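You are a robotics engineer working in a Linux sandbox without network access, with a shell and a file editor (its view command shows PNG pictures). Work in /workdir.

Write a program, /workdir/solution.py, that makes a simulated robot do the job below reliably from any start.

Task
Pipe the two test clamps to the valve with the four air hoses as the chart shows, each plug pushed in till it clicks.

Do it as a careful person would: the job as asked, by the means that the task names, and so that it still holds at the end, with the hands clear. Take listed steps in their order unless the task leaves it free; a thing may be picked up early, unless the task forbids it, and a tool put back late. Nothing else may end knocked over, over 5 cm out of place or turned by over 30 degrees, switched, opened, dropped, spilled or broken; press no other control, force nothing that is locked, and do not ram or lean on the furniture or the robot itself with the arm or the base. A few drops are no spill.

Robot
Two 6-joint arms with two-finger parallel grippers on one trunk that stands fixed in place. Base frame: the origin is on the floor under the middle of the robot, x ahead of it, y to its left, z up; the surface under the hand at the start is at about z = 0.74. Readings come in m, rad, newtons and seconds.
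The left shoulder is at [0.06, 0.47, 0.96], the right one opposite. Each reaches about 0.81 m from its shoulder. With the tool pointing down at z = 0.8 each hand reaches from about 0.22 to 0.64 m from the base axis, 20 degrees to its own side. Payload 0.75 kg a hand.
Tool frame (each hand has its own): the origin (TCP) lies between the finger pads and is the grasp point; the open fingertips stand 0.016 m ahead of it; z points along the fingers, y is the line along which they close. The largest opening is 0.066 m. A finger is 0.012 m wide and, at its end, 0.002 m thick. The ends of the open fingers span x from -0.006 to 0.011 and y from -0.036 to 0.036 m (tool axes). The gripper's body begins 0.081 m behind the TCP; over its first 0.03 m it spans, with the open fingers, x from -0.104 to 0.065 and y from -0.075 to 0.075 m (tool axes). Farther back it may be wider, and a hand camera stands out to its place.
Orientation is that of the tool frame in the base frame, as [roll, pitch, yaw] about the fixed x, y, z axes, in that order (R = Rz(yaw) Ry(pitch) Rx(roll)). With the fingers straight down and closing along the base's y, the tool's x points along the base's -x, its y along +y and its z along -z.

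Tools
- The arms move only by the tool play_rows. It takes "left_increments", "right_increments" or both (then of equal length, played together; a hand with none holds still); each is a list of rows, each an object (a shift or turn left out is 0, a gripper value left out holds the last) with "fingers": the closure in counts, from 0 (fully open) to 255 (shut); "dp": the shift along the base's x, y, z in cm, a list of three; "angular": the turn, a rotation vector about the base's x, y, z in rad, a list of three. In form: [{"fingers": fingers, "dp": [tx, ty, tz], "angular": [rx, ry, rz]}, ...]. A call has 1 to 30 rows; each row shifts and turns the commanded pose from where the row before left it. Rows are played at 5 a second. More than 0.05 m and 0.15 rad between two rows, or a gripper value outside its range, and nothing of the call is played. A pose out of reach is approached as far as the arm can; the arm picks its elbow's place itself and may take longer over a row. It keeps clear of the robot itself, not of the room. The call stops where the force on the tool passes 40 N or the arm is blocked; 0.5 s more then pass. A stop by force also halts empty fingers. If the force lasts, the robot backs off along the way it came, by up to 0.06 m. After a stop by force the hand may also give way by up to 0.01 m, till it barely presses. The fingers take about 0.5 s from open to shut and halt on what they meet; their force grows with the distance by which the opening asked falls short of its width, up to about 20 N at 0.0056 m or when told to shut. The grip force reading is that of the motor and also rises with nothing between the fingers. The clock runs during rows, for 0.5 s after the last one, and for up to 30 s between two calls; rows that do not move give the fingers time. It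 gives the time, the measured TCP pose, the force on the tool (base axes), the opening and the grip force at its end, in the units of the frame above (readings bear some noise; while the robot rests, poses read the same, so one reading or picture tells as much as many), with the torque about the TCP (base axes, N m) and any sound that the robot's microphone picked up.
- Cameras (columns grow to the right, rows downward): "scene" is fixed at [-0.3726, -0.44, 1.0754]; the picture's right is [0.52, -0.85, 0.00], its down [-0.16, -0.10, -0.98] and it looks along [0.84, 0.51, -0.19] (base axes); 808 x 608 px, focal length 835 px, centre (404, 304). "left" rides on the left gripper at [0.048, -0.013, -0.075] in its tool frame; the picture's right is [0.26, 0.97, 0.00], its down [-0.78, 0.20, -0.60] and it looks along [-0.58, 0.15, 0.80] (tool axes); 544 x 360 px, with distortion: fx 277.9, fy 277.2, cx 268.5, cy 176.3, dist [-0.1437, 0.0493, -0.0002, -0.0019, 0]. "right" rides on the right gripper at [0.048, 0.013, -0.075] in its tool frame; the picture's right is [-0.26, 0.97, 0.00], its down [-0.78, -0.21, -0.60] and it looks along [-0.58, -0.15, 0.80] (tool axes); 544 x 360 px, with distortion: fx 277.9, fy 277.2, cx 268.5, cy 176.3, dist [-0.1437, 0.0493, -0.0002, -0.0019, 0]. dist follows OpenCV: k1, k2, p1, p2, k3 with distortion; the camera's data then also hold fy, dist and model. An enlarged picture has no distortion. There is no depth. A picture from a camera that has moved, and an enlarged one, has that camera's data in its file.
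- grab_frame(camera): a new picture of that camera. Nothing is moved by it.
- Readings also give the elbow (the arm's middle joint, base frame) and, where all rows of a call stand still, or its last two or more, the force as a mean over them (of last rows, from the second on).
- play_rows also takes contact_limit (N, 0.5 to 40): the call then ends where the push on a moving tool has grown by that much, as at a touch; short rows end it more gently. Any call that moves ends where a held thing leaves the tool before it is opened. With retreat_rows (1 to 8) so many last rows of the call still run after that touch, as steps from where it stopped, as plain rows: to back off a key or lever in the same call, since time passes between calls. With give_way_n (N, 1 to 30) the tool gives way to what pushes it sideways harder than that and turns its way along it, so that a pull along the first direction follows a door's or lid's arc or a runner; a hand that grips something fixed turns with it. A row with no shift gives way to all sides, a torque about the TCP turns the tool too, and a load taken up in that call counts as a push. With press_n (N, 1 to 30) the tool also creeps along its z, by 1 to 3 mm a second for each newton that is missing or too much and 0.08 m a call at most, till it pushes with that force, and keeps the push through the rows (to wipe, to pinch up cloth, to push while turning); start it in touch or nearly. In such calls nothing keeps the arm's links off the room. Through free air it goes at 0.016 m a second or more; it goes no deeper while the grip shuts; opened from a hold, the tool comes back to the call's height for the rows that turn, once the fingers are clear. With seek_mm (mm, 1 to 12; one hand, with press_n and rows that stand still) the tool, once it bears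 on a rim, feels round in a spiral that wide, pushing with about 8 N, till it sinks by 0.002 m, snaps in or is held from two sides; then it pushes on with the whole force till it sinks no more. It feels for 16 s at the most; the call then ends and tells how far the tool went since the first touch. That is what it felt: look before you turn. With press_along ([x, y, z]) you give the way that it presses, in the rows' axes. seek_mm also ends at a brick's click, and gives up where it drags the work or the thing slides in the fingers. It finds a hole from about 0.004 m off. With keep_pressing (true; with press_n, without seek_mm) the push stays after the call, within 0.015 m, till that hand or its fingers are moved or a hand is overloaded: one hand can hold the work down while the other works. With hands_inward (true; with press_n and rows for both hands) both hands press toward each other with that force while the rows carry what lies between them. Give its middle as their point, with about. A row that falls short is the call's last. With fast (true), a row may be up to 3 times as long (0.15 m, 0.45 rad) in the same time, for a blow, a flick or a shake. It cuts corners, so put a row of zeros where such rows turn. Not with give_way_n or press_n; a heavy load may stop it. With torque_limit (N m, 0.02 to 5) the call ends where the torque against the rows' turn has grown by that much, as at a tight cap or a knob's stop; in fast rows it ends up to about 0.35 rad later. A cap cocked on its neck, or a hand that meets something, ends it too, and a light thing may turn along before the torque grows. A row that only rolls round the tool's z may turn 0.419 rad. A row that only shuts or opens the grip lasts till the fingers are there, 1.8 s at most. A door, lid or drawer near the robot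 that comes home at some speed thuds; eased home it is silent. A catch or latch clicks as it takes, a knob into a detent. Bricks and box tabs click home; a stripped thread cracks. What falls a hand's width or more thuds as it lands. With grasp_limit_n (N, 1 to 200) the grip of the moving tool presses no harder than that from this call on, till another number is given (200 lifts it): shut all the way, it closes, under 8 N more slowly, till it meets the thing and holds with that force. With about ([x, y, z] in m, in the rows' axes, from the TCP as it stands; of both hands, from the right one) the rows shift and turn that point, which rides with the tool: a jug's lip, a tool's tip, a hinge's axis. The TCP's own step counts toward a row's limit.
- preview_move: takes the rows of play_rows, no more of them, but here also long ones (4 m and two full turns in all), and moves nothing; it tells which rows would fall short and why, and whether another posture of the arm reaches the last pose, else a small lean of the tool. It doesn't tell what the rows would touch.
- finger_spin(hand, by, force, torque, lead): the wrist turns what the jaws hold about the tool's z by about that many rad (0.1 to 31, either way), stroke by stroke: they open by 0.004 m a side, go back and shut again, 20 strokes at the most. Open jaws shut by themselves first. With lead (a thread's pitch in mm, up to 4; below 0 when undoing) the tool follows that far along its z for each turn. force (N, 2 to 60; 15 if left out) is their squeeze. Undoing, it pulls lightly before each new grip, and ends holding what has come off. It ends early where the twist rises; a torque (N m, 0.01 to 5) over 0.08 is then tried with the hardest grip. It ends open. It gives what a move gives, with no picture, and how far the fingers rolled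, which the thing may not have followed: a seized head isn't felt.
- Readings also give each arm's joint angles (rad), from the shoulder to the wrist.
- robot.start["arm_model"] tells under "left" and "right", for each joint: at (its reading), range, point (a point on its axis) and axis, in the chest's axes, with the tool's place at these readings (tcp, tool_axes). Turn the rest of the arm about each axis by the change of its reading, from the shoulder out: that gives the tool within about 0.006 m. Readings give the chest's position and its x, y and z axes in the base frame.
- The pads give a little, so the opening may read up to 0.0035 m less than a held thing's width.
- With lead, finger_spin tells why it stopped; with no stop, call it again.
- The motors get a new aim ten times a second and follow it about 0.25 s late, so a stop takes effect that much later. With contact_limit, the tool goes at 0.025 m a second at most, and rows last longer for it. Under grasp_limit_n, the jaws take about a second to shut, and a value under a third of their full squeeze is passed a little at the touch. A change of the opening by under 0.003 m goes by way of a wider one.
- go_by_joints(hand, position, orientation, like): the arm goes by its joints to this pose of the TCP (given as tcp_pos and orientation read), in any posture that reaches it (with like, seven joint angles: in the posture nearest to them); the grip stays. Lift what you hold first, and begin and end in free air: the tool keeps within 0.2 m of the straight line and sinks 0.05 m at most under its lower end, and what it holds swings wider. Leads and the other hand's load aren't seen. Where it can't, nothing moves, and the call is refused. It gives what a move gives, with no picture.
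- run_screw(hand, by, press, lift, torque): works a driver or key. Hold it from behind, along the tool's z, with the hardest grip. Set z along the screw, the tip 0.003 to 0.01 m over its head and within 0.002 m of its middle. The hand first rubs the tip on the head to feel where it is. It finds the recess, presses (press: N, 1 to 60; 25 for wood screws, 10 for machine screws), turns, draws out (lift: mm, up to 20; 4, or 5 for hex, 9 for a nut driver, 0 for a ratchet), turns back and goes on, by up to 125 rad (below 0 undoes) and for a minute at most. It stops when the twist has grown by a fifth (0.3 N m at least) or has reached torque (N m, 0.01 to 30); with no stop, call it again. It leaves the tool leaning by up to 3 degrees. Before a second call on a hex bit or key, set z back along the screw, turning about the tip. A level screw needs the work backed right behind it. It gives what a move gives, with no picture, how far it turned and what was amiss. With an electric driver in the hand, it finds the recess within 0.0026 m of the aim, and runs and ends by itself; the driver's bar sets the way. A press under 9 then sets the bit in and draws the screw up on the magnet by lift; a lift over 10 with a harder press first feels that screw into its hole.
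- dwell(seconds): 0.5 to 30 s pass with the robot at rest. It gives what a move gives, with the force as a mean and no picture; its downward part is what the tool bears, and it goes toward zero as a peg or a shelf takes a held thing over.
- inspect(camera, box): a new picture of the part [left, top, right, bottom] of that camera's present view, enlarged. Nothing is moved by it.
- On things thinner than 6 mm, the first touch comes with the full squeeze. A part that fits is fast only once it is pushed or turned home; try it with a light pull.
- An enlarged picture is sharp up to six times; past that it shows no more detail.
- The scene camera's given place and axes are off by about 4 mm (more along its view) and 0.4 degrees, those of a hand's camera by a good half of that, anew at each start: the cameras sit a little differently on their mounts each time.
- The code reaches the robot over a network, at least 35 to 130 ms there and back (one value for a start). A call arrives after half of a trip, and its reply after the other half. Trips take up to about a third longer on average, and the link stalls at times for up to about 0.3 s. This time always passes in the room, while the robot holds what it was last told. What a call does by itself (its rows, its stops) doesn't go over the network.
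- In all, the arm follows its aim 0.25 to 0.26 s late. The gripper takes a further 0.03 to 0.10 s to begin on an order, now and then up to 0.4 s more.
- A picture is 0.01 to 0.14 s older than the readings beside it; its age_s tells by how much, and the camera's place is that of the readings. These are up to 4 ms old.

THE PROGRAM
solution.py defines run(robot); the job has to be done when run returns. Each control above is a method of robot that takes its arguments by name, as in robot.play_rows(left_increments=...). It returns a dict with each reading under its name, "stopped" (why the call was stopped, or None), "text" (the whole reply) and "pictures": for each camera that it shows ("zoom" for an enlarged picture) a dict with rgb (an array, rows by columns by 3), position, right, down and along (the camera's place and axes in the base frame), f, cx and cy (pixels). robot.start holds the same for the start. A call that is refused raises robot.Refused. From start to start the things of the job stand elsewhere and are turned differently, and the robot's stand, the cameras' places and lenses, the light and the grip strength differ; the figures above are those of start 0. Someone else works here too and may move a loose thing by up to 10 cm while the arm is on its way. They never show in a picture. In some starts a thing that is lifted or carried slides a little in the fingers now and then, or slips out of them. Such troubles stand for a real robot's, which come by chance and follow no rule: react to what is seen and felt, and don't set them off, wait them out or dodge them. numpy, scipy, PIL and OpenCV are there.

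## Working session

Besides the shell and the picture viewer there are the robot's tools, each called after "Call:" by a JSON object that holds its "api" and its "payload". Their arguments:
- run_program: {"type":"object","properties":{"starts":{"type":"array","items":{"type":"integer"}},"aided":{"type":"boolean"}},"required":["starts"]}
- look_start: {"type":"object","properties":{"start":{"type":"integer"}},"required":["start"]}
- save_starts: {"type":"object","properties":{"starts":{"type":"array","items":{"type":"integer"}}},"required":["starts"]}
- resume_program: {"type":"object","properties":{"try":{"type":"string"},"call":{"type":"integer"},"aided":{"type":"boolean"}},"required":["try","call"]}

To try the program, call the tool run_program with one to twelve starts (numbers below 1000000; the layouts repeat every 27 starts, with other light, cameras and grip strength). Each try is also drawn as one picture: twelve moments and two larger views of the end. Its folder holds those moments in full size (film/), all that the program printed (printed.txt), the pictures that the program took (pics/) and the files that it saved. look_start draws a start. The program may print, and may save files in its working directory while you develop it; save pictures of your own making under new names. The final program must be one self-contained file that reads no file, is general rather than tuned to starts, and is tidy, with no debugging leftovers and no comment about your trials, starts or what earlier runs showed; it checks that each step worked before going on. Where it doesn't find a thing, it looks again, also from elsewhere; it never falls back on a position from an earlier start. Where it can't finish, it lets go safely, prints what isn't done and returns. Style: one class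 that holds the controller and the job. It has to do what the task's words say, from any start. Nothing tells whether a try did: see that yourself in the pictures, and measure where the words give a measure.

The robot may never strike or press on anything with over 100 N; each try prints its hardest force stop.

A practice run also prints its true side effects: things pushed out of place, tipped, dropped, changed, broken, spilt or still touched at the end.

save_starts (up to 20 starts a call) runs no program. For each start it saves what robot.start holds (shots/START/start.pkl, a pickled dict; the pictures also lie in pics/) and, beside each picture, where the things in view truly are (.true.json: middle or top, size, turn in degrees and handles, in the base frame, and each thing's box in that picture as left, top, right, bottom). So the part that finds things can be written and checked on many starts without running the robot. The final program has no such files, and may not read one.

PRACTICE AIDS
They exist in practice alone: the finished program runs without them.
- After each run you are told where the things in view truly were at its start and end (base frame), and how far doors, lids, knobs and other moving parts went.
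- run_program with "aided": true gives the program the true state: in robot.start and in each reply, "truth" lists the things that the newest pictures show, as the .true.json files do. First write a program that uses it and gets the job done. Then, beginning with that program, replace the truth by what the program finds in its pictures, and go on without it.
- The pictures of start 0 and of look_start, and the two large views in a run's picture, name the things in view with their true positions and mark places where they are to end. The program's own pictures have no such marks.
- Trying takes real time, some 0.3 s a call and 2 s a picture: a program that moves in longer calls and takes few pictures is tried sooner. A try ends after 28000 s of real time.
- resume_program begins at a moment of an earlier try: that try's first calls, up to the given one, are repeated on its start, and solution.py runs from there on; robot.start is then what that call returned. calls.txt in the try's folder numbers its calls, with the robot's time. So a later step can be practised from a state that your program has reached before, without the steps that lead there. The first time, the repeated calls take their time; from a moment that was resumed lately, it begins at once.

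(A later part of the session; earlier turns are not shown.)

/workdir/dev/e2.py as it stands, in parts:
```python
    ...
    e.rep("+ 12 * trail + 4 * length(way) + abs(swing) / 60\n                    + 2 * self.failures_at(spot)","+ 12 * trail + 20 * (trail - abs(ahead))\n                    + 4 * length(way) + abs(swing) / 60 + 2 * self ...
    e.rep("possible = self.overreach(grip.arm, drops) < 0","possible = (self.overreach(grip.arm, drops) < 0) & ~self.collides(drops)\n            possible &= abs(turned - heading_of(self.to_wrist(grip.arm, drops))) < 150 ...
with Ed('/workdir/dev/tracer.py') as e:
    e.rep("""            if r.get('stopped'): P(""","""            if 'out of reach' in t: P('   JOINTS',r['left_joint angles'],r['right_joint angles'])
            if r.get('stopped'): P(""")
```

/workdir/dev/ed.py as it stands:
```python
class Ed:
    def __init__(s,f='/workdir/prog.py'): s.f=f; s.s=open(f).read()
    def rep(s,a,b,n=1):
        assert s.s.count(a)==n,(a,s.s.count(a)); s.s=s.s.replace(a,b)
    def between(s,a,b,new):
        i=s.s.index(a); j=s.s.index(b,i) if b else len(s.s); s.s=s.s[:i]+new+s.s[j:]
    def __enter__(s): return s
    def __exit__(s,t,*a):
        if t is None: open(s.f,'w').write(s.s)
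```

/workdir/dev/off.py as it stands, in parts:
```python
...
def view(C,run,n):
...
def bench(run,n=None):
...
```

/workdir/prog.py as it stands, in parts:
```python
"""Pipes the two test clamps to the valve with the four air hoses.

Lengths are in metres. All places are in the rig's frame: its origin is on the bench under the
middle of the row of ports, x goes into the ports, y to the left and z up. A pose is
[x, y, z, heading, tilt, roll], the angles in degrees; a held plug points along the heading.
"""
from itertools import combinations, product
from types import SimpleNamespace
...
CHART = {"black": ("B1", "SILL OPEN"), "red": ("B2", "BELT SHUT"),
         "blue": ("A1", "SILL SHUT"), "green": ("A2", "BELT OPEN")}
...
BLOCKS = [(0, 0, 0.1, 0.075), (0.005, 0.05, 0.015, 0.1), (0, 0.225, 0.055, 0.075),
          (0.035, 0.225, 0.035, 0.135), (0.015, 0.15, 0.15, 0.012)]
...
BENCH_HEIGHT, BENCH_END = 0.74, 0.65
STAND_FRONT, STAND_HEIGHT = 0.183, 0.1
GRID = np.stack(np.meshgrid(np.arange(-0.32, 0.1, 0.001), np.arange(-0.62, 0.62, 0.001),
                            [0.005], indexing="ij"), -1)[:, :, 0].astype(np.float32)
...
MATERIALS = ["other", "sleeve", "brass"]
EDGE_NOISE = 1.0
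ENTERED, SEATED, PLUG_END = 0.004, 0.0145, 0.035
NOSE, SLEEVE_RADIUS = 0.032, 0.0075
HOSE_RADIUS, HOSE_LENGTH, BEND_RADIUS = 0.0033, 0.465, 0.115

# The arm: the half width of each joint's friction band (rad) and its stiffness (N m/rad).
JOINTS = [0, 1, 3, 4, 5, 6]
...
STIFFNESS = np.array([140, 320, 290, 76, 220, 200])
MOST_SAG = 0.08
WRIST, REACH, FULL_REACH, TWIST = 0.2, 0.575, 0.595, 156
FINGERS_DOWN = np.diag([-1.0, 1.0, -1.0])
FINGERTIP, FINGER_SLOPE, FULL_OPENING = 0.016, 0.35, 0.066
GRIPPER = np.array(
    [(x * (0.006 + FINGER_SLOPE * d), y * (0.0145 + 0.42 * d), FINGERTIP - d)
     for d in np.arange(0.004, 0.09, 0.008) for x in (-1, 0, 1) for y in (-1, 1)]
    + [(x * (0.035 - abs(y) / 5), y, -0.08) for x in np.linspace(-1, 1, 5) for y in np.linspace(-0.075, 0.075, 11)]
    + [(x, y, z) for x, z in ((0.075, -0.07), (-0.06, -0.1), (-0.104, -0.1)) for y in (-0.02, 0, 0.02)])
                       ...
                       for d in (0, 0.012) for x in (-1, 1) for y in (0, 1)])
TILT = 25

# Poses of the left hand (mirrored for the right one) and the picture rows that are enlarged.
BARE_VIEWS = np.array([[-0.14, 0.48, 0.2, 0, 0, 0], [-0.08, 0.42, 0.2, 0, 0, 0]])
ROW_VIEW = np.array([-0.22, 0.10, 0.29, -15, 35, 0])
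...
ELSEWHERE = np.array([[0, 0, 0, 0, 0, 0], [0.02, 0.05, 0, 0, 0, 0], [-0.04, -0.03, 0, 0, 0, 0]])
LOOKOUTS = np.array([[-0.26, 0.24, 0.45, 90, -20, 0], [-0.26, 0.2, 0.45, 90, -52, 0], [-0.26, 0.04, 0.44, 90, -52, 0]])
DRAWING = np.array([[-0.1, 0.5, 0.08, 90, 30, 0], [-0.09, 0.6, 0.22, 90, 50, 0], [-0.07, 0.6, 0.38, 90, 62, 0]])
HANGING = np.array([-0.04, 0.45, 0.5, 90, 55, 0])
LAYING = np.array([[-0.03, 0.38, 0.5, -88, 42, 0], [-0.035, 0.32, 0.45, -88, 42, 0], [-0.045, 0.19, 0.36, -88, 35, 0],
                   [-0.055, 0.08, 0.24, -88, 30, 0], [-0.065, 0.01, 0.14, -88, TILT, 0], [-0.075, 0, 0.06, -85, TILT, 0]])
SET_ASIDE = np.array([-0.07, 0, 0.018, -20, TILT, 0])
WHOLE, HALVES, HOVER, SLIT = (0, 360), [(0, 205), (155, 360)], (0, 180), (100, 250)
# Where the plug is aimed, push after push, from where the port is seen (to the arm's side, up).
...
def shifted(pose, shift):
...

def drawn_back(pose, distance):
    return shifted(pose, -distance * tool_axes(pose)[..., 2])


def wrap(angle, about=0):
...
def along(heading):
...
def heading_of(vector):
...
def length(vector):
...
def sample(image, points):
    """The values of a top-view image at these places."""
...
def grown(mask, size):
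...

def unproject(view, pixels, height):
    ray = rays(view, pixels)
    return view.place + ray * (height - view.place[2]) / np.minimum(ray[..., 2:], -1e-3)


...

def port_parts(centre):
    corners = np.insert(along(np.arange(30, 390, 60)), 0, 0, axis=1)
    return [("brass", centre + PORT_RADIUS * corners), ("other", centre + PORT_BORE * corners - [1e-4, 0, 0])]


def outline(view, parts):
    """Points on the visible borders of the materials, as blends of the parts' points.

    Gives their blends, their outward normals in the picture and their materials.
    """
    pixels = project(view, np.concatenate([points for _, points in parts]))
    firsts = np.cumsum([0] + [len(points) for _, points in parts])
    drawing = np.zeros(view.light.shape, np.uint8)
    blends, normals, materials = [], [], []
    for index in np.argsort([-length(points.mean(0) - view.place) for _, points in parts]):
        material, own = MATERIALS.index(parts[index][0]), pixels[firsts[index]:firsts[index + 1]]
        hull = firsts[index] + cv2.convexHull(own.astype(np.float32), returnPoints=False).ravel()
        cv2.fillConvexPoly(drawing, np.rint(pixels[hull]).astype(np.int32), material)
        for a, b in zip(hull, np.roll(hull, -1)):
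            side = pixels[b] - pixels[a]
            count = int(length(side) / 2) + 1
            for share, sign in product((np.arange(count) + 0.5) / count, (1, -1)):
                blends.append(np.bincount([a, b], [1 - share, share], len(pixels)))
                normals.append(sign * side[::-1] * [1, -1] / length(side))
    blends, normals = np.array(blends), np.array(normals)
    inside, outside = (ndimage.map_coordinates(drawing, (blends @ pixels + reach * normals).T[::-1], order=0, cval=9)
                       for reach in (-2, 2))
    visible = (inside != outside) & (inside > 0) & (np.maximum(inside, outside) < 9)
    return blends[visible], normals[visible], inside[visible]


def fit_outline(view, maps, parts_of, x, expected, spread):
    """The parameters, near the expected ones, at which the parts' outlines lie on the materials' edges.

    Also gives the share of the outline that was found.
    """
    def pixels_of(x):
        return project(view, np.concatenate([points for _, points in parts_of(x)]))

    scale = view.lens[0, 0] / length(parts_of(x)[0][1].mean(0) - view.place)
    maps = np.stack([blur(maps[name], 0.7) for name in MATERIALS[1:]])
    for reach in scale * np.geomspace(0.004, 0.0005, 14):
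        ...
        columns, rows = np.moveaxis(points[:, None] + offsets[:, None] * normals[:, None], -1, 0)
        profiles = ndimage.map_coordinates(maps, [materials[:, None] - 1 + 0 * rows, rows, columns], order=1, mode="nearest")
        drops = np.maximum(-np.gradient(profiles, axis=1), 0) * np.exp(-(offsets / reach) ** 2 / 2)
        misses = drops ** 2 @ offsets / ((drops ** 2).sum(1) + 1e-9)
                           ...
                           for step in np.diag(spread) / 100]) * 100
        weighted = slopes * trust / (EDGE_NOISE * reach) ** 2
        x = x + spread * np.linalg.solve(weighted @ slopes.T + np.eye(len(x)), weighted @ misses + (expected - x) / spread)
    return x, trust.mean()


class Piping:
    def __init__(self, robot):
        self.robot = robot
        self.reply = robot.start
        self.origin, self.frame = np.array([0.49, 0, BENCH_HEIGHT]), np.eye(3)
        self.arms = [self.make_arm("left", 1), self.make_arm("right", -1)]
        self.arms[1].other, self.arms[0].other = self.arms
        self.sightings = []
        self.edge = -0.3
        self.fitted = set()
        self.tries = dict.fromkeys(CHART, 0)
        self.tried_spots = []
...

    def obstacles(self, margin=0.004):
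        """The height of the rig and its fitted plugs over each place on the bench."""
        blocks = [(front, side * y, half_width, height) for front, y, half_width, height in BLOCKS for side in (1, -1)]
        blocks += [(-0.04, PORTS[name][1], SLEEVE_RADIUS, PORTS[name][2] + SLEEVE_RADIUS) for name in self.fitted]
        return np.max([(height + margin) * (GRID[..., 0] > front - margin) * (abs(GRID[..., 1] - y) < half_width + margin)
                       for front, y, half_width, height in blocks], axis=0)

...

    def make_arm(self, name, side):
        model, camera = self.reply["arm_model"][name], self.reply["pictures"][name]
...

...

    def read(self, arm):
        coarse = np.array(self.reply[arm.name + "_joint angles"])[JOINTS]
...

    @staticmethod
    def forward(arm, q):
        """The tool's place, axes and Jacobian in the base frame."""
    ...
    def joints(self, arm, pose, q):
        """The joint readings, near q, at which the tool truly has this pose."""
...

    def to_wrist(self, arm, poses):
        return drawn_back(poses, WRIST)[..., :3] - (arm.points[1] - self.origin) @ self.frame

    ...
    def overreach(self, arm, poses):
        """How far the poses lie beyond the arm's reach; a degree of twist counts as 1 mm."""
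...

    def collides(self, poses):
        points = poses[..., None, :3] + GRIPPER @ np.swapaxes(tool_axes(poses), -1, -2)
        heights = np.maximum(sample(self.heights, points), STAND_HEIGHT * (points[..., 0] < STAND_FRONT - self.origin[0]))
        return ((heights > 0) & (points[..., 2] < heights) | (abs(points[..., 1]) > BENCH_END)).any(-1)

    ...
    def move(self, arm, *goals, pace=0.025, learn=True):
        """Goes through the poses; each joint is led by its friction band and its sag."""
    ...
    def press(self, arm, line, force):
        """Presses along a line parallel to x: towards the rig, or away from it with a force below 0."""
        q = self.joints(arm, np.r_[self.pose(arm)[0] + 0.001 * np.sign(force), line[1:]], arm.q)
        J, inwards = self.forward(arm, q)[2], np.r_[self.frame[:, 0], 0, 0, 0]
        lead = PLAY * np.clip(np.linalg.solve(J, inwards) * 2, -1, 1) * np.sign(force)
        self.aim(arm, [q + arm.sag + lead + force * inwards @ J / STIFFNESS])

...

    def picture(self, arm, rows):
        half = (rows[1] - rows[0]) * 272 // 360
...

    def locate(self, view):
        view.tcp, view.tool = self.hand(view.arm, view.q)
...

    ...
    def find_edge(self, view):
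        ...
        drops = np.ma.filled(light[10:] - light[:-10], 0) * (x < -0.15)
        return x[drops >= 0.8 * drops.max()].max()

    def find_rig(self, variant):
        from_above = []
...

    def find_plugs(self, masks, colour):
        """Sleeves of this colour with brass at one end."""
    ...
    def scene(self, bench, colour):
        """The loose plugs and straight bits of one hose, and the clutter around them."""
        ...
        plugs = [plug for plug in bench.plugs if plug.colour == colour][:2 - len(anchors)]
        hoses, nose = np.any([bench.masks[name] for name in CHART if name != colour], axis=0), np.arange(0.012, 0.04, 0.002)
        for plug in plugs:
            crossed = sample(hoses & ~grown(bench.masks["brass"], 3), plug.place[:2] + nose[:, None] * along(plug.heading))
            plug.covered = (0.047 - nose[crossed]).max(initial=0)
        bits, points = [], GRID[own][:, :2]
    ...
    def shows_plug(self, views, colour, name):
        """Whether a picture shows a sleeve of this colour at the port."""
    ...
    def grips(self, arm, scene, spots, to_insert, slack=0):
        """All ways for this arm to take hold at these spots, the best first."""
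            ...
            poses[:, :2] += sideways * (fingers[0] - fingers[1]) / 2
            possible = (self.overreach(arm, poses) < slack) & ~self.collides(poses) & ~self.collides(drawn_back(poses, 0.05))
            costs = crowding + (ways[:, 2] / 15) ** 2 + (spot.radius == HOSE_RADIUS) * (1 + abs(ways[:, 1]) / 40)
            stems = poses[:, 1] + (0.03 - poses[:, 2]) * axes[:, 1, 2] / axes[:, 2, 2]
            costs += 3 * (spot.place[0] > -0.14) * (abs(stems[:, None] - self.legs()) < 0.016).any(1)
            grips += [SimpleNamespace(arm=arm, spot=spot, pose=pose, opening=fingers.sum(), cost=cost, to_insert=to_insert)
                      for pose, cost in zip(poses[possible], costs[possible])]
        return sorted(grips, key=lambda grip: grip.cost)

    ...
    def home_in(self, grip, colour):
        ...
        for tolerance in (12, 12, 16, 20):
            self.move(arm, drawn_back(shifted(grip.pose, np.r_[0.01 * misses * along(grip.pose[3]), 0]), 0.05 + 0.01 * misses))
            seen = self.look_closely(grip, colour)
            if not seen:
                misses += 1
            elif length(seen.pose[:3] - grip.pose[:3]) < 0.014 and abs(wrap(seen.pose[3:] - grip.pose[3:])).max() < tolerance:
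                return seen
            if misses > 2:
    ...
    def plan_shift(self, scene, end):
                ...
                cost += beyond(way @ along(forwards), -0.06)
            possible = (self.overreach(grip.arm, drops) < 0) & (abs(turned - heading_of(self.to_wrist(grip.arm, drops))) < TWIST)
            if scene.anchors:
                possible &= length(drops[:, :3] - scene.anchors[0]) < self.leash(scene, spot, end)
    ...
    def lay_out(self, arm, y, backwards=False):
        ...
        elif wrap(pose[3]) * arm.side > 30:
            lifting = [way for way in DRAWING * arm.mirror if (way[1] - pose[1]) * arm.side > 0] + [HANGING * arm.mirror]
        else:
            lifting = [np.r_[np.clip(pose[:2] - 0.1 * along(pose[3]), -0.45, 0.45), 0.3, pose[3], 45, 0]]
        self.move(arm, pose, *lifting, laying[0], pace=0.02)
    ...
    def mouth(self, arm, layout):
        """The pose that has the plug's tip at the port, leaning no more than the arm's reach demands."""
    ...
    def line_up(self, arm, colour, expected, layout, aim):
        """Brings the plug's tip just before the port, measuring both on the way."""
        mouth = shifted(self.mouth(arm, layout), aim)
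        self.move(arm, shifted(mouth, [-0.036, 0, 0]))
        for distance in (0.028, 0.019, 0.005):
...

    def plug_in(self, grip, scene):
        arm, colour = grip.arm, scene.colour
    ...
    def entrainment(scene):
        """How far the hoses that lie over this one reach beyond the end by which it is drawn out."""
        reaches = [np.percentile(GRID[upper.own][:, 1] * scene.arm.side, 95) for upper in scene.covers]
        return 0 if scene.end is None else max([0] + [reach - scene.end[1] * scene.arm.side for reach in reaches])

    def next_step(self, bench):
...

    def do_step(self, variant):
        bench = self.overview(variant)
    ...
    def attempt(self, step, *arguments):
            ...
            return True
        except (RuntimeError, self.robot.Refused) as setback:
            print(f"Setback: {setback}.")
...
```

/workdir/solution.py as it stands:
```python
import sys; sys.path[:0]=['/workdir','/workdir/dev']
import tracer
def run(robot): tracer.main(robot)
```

```bash
cd /workdir/dev; cat > e62.py <<'E'
from ed import Ed
def doc(e,head,text,ind=8):
    e.rep(head+'\n',head+'\n'+' '*ind+'"""'+text+'"""\n')
with Ed() as e:
    e.rep('''"""Pipes the two test clamps to the valve with the four air hoses.

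''','''"""Pipes the two test clamps to the valve with the four air hoses.

The hand cameras first find the row of ports, which also calibrates the arms. Then, round after
round, they look over the bench, and one hand either moves a hose to where it can be taken or takes
a plug, steers it to its port by sight and pushes till it hears the click.

''')
    e.rep('''MOST_SAG = 0.08
WRIST, REACH,''','''MOST_SAG = 0.08
# From the tool back to the wrist, from the shoulder to the wrist, and the wrist's range in degrees.
WRIST, REACH,''')
    e.rep('''FINGERTIP, FINGER_SLOPE, FULL_OPENING = 0.016, 0.35, 0.066
GRIPPER''','''
# The gripper: points on its fingers, body and camera, and the corners of a fingertip (tool frame).
FINGERTIP, FINGER_SLOPE, FULL_OPENING = 0.016, 0.35, 0.066
GRIPPER''')
    e.rep('''ENTERED, SEATED, PLUG_END = 0.004, 0.0145, 0.035
NOSE, SLEEVE_RADIUS = 0.032, 0.0075
''','''NOSE, SLEEVE_RADIUS = 0.032, 0.0075
# The depth at which a tip is in its port, and how far a fitted plug's middle and end stand out.
ENTERED, SEATED, PLUG_END = 0.004, 0.0145, 0.035
''')
    e.rep('''EDGE_NOISE = 1.0
''','')
    e.rep('(EDGE_NOISE * reach) ** 2','reach ** 2')
    e.rep('''STAND_FRONT, STAND_HEIGHT = 0.183, 0.1
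GRID''','''# The robot's own stand: its front in the base frame and its height over the bench.
STAND_FRONT, STAND_HEIGHT = 0.183, 0.1
# The places on the bench that make up a top view, 1 mm apart.
GRID''')
    e.rep('''TILT = 25

# Poses of the left hand (mirrored for the right one) and the picture rows that are enlarged.
''','''TILT = 25

# Poses of the left hand (mirrored for the right one) for looking.
''')
    e.rep('''LOOKOUTS = np.array([[-0.26, 0.24, 0.45, 90, -20, 0], [-0.26, 0.2, 0.45, 90, -52, 0], [-0.26, 0.04, 0.44, 90, -52, 0]])
DRAWING''','''LOOKOUTS = np.array([[-0.26, 0.24, 0.45, 90, -20, 0], [-0.26, 0.2, 0.45, 90, -52, 0],
                     [-0.26, 0.04, 0.44, 90, -52, 0]])
# Its poses for drawing a hose out, letting it hang and laying it down.
DRAWING''')
    e.rep('''LAYING = np.array([[-0.03, 0.38, 0.5, -88, 42, 0], [-0.035, 0.32, 0.45, -88, 42, 0], [-0.045, 0.19, 0.36, -88, 35, 0],
                   [-0.055, 0.08, 0.24, -88, 30, 0], [-0.065, 0.01, 0.14, -88, TILT, 0], [-0.075, 0, 0.06, -85, TILT, 0]])
''','''LAYING = np.array([[-0.03, 0.38, 0.5, -88, 42, 0], [-0.035, 0.32, 0.45, -88, 42, 0],
                   [-0.045, 0.19, 0.36, -88, 35, 0], [-0.055, 0.08, 0.24, -88, 30, 0],
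                   [-0.065, 0.01, 0.14, -88, TILT, 0], [-0.075, 0, 0.06, -85, TILT, 0]])
''')
    e.rep('WHOLE, HALVES, HOVER, SLIT =','# The picture rows that are enlarged.\nWHOLE, HALVES, HOVER, SLIT =')
    e.rep('''        profiles = ndimage.map_coordinates(maps, [materials[:, None] - 1 + 0 * rows, rows, columns], order=1, mode="nearest")
''','''        layers = np.broadcast_to(materials[:, None] - 1, rows.shape)
        profiles = ndimage.map_coordinates(maps, [layers, rows, columns], order=1, mode="nearest")
''')
    e.rep('''        x = x + spread * np.linalg.solve(weighted @ slopes.T + np.eye(len(x)), weighted @ misses + (expected - x) / spread)
''','''        pull = weighted @ misses + (expected - x) / spread
        x = x + spread * np.linalg.solve(weighted @ slopes.T + np.eye(len(x)), pull)
''')
    e.rep('    blends, normals, materials = [], [], []\n','    blends, normals = [], []\n')
    e.rep('''class Piping:
    def __init__(self, robot):
        self.robot = robot
        self.reply = robot.start
''','''class Piping:
    """The controller of both arms, and the job."""

    def __init__(self, robot):
        self.robot = robot
        self.reply = robot.start
        # Until the ports are found, the hands look for them straight ahead.
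''')
    e.rep('''        self.edge = -0.3
''','''        self.edge = GRID[0, 0, 0] + 0.02
''')
    e.rep('''        blocks = [(front, side * y, half_width, height) for front, y, half_width, height in BLOCKS for side in (1, -1)]
''','''        blocks = [(front, side * y, half, height) for front, y, half, height in BLOCKS for side in (1, -1)]
''')
    e.rep('''(abs(GRID[..., 1] - y) < half_width + margin)
                       for front, y, half_width, height in blocks], axis=0)''','''(abs(GRID[..., 1] - y) < half + margin)
                       for front, y, half, height in blocks], axis=0)''')
    e.rep('''        heights = np.maximum(sample(self.heights, points), STAND_HEIGHT * (points[..., 0] < STAND_FRONT - self.origin[0]))
''','''        stand = STAND_HEIGHT * (points[..., 0] < STAND_FRONT - self.origin[0])
        heights = np.maximum(sample(self.heights, points), stand)
''')
    e.rep('''        """Presses along a line parallel to x: towards the rig, or away from it with a force below 0."""
        q = self.joints(arm, np.r_[self.pose(arm)[0] + 0.001 * np.sign(force), line[1:]], arm.q)
''','''        """Presses towards the rig along a line parallel to x."""
        q = self.joints(arm, np.r_[self.pose(arm)[0] + 0.001 * (force > 0), line[1:]], arm.q)
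''')
    e.rep('''2, -1, 1) * np.sign(force)
''','''2, -1, 1) * (force > 0)
''')
    e.rep('''        return x[drops >= 0.8 * drops.max()].max()
''','''        if drops.max() < 0.15:
            raise RuntimeError(f"the {view.arm.name} camera does not find the bench's edge")
        return x[drops >= 0.8 * drops.max()].max()
''')
    e.rep('''    def find_plugs(self, masks, colour):''','''    @staticmethod
    def find_plugs(masks, colour):''')
    e.rep('''        hoses, nose = np.any([bench.masks[name] for name in CHART if name != colour], axis=0), np.arange(0.012, 0.04, 0.002)
        for plug in plugs:
            crossed = sample(hoses & ~grown(bench.masks["brass"], 3), plug.place[:2] + nose[:, None] * along(plug.heading))
''','''        hoses = np.any([bench.masks[name] for name in CHART if name != colour], axis=0)
        hoses, nose = hoses & ~grown(bench.masks["brass"], 3), np.arange(0.012, 0.04, 0.002)
        for plug in plugs:
            crossed = sample(hoses, plug.place[:2] + nose[:, None] * along(plug.heading))
''')
    e.rep('''            possible = (self.overreach(arm, poses) < slack) & ~self.collides(poses) & ~self.collides(drawn_back(poses, 0.05))
''','''            possible = self.overreach(arm, poses) < slack
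            possible &= ~self.collides(poses) & ~self.collides(drawn_back(poses, 0.05))
''')
    e.rep('''            grips += [SimpleNamespace(arm=arm, spot=spot, pose=pose, opening=fingers.sum(), cost=cost, to_insert=to_insert)
                      for pose, cost in zip(poses[possible], costs[possible])]
''','''            for pose, cost in zip(poses[possible], costs[possible]):
                grips.append(SimpleNamespace(arm=arm, spot=spot, pose=pose, opening=fingers.sum(), cost=cost,
                                             to_insert=to_insert))
''')
    e.rep('''            self.move(arm, drawn_back(shifted(grip.pose, np.r_[0.01 * misses * along(grip.pose[3]), 0]), 0.05 + 0.01 * misses))
''','''            aside = shifted(grip.pose, np.r_[0.01 * misses * along(grip.pose[3]), 0])
            self.move(arm, drawn_back(aside, 0.05 + 0.01 * misses))
''')
    e.rep('''            elif length(seen.pose[:3] - grip.pose[:3]) < 0.014 and abs(wrap(seen.pose[3:] - grip.pose[3:])).max() < tolerance:
''','''            elif (length(seen.pose[:3] - grip.pose[:3]) < 0.014
                  and abs(wrap(seen.pose[3:] - grip.pose[3:])).max() < tolerance):
''')
    e.rep('''            possible = (self.overreach(grip.arm, drops) < 0) & (abs(turned - heading_of(self.to_wrist(grip.arm, drops))) < TWIST)
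''','''            possible = self.overreach(grip.arm, drops) < 0
            possible &= abs(turned - heading_of(self.to_wrist(grip.arm, drops))) < TWIST
''')
    e.rep('''            lifting = [way for way in DRAWING * arm.mirror if (way[1] - pose[1]) * arm.side > 0] + [HANGING * arm.mirror]
''','''            lifting = [way for way in DRAWING * arm.mirror if (way[1] - pose[1]) * arm.side > 0]
            lifting.append(HANGING * arm.mirror)
''')
    e.rep('''        reaches = [np.percentile(GRID[upper.own][:, 1] * scene.arm.side, 95) for upper in scene.covers]
        return 0 if scene.end is None else max([0] + [reach - scene.end[1] * scene.arm.side for reach in reaches])
''','''        side = scene.arm.side
        reaches = [np.percentile(GRID[upper.own][:, 1] * side, 95) for upper in scene.covers if upper.own.any()]
        return 0 if scene.end is None else max([0] + [reach - scene.end[1] * side for reach in reaches])
''')
    e.rep('except (RuntimeError, self.robot.Refused) as setback','except (RuntimeError, ValueError, self.robot.Refused) as setback')
    doc(e,'def drawn_back(pose, distance):','The pose moved back along the fingers.',4)
    doc(e,'def unproject(view, pixels, height):','Where the lines of sight through these pixels come down to this height.',4)
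    doc(e,'def port_parts(centre):','A port as convex parts: its brass hexagon and its bore.',4)
    doc(e,'    def make_arm(self, name, side):','The model of an arm and its camera, with room for what is learnt about them on the way.')
    doc(e,'    def read(self, arm):','Takes over the latest readings; the pose gives the joint angles more finely than they are read.')
    doc(e,'    def to_wrist(self, arm, poses):','The way from the shoulder to the wrist in these poses.')
    doc(e,'    def collides(self, poses):',"Whether the gripper would meet the rig, the robot's stand or what is beside the bench.")
    doc(e,'    def picture(self, arm, rows):',"An enlarged picture from the hand's camera, as log-brightness and log-chroma.")
    doc(e,'    def locate(self, view):','Places the camera of a picture by the present calibration.')
    doc(e,'    def find_rig(self, variant):',"Finds the ports from several sides with each hand, and the bench's edge.")
    doc(e,'    def plug_in(self, grip, scene):',"Takes a plug and fits it; before the first of a hose's plugs, the hose is laid out towards its clamp.")
    doc(e,'    def do_step(self, variant):','Looks over the bench and does what is best done next.')
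    e.rep('''        mouth = shifted(self.mouth(arm, layout), aim)
        self.move(arm, shifted(mouth, [-0.036''','''        mouth = shifted(self.mouth(arm, layout), aim)
        self.move(arm, shifted(mouth, [-0.036''')
E
python3 e62.py; cd ..; awk 'length>120{print FILENAME": "FNR": "length}' prog.py; python3 -c "import prog; print(prog.GRID[0,0,0]+0.02)"; wc -l prog.py; sed -n 1,100p prog.py
```

```text
-0.29999998
1290 prog.py
"""Pipes the two test clamps to the valve with the four air hoses.

The hand cameras first find the row of ports, which also calibrates the arms. Then, round after
round, they look over the bench, and one hand either moves a hose to where it can be taken or takes
a plug, steers it to its port by sight and pushes till it hears the click.

Lengths are in metres. All places are in the rig's frame: its origin is on the bench under the
middle of the row of ports, x goes into the ports, y to the left and z up. A pose is
[x, y, z, heading, tilt, roll], the angles in degrees; a held plug points along the heading.
"""
from itertools import combinations, product
from types import SimpleNamespace

import cv2
import numpy as np
from scipy import ndimage
from scipy.optimize import least_squares
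from scipy.spatial import cKDTree
from scipy.spatial.transform import Rotation

# The chart: each hose's port on the valve and on its clamp, the inner loops first.
CHART = {"black": ("B1", "SILL OPEN"), "red": ("B2", "BELT SHUT"),
         "blue": ("A1", "SILL SHUT"), "green": ("A2", "BELT OPEN")}
# Hues as seen against the bench: the direction in log-chroma and the strength at which they begin.
HUES = {"red": (3, 0.18), "brass": (-72, 0.06), "green": (-157, 0.08), "blue": (132, 0.17)}

# The rig: its ports, and its blocks as (front, y, half width, height).
PORTS = {name: np.array([0, y, 0.040]) for name, y in [
    ("SILL SHUT", 0.255), ("SILL OPEN", 0.195), ("A1", 0.075), ("B1", 0.025),
    ("A2", -0.025), ("B2", -0.075), ("BELT SHUT", -0.195), ("BELT OPEN", -0.255)]}
ROW = np.array(list(PORTS.values()))
BLOCKS = [(0, 0, 0.1, 0.075), (0.005, 0.05, 0.015, 0.1), (0, 0.225, 0.055, 0.075),
          (0.035, 0.225, 0.035, 0.135), (0.015, 0.15, 0.15, 0.012)]
PORT_RADIUS, PORT_BORE = 0.0097, 0.0053
BENCH_HEIGHT, BENCH_END = 0.74, 0.65
# The robot's own stand: its front in the base frame and its height over the bench.
STAND_FRONT, STAND_HEIGHT = 0.183, 0.1
# The places on the bench that make up a top view, 1 mm apart.
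GRID = np.stack(np.meshgrid(np.arange(-0.32, 0.1, 0.001), np.arange(-0.62, 0.62, 0.001),
                            [0.005], indexing="ij"), -1)[:, :, 0].astype(np.float32)

# A plug, from the middle of its sleeve towards its tip: (material, [(length, radius), ...]).
PLUG = [("other", [(-0.04, 0.0033), (-0.0205, 0.0033)]),
        ("other", [(-0.0205, 0.0037), (-0.011, 0.0055)]),
        ("sleeve", [(-0.011, 0.0066), (-0.0102, 0.0074), (0.0102, 0.0074), (0.011, 0.0068)]),
        ("brass", [(0.011, 0.007), (0.0175, 0.007)]),
        ("brass", [(0.0175, 0.0035), (0.0285, 0.0035), (0.031, 0.0025), (0.032, 0.0005)])]
MATERIALS = ["other", "sleeve", "brass"]
NOSE, SLEEVE_RADIUS = 0.032, 0.0075
# The depth at which a tip is in its port, and how far a fitted plug's middle and end stand out.
ENTERED, SEATED, PLUG_END = 0.004, 0.0145, 0.035
HOSE_RADIUS, HOSE_LENGTH, BEND_RADIUS = 0.0033, 0.465, 0.115

# The arm: the half width of each joint's friction band (rad) and its stiffness (N m/rad).
JOINTS = [0, 1, 3, 4, 5, 6]
PLAY = np.array([0.002, 0.019, 0.008, 0, 0, 0])
STIFFNESS = np.array([140, 320, 290, 76, 220, 200])
MOST_SAG = 0.08
# From the tool back to the wrist, from the shoulder to the wrist, and the wrist's range in degrees.
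WRIST, REACH, FULL_REACH, TWIST = 0.2, 0.575, 0.595, 156
FINGERS_DOWN = np.diag([-1.0, 1.0, -1.0])

# The gripper: points on its fingers, body and camera, and the corners of a fingertip (tool frame).
FINGERTIP, FINGER_SLOPE, FULL_OPENING = 0.016, 0.35, 0.066
GRIPPER = np.array(
    [(x * (0.006 + FINGER_SLOPE * d), y * (0.0145 + 0.42 * d), FINGERTIP - d)
     for d in np.arange(0.004, 0.09, 0.008) for x in (-1, 0, 1) for y in (-1, 1)]
    + [(x * (0.035 - abs(y) / 5), y, -0.08) for x in np.linspace(-1, 1, 5) for y in np.linspace(-0.075, 0.075, 11)]
    + [(x, y, z) for x, z in ((0.075, -0.07), (-0.06, -0.1), (-0.104, -0.1)) for y in (-0.02, 0, 0.02)])
FINGER_END = np.array([(0.002 + x * (0.006 + 0.24 * d), y * (0.002 + 0.38 * d), FINGERTIP - d)
                       for d in (0, 0.012) for x in (-1, 1) for y in (0, 1)])
TILT = 25

# Poses of the left hand (mirrored for the right one) for looking.
BARE_VIEWS = np.array([[-0.14, 0.48, 0.2, 0, 0, 0], [-0.08, 0.42, 0.2, 0, 0, 0]])
ROW_VIEW = np.array([-0.22, 0.10, 0.29, -15, 35, 0])
PORT_VIEWS = np.array([[-0.16, 0.26, 0.19, 0, 20, 0], [-0.15, 0.06, 0.15, 0, 20, 0],
                       [-0.16, 0.10, 0.19, 35, 15, 0], [-0.15, 0.30, 0.17, -50, 15, 0]])
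WATCH = np.array([-0.09, 0.25, 0.49, 90, -35, -5])
ELSEWHERE = np.array([[0, 0, 0, 0, 0, 0], [0.02, 0.05, 0, 0, 0, 0], [-0.04, -0.03, 0, 0, 0, 0]])
LOOKOUTS = np.array([[-0.26, 0.24, 0.45, 90, -20, 0], [-0.26, 0.2, 0.45, 90, -52, 0],
                     [-0.26, 0.04, 0.44, 90, -52, 0]])
# Its poses for drawing a hose out, letting it hang and laying it down.
DRAWING = np.array([[-0.1, 0.5, 0.08, 90, 30, 0], [-0.09, 0.6, 0.22, 90, 50, 0], [-0.07, 0.6, 0.38, 90, 62, 0]])
HANGING = np.array([-0.04, 0.45, 0.5, 90, 55, 0])
LAYING = np.array([[-0.03, 0.38, 0.5, -88, 42, 0], [-0.035, 0.32, 0.45, -88, 42, 0],
                   [-0.045, 0.19, 0.36, -88, 35, 0], [-0.055, 0.08, 0.24, -88, 30, 0],
                   [-0.065, 0.01, 0.14, -88, TILT, 0], [-0.075, 0, 0.06, -85, TILT, 0]])
SET_ASIDE = np.array([-0.07, 0, 0.018, -20, TILT, 0])
# The picture rows that are enlarged.
WHOLE, HALVES, HOVER, SLIT = (0, 360), [(0, 205), (155, 360)], (0, 180), (100, 250)
# Where the plug is aimed, push after push, from where the port is seen (to the arm's side, up).
AIMS = np.array([[0, 0, 0], [0, 0, 1.5], [0, -1.2, -0.7], [0, 1.2, -0.7]]) / 1000
ROUNDS, LAYINGS = 30, 4


def turn(vector):
    return Rotation.from_rotvec(vector).as_matrix()
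```

```bash
cd /workdir; sed -i 's/        self.edge = GRID\[0, 0, 0\] + 0.02/        self.edge = -0.3/' prog.py; grep -h " held " runs/06[0-4]_*/out.txt | sed 's/.*share //' | sort -n | awk '{a[NR]=$1} END{print NR,a[1],a[2],a[3],a[5],a[10],a[20],a[int(NR/2)],a[NR]}'; grep " held " runs/06[0-4]_*/out.txt | awk '$NF<0.36' | cut -c1-190
cat > dev/t33.py <<'E'
from off import *
res=[]
for run in sorted(glob.glob('runs/06[2-4]_*')):
    run=run.split('/')[-1]
    n=int(sorted(glob.glob(f'runs/{run}/v*_top.png'))[-1][-12:-8]); C,vs=bench(run,n)
    if len(C.fitted)<8: continue
    for c in CHART:
        for name in CHART[c]:
            ok=C.shows_plug(vs,c,name)
            if not ok: res.append((run,name))
print(res)
E
python3 dev/t33.py
```

```text
1002 [241] [241] [381] [407] 0.43 0.51 0.61 0.73
[]
```

```bash
cd /workdir/dev; cat > e63.py <<'E'
from ed import Ed
with Ed() as e:
    e.rep('''        return fit_outline(view, maps, parts, last, expected, spread)[0]
''','''        layout, found = fit_outline(view, maps, parts, last, expected, spread)
        if not found > 0.2:
            raise RuntimeError(f"the {colour} plug is not seen before its port")
        return layout
''')
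E
python3 e63.py; cd ..; python3 -c "import prog"; cp prog.py src/prog_065.py; cp prog.py solution.py; grep -nE "open\(|pickle|truth|import os|imwrite" solution.py
```

```text
(no output)
```

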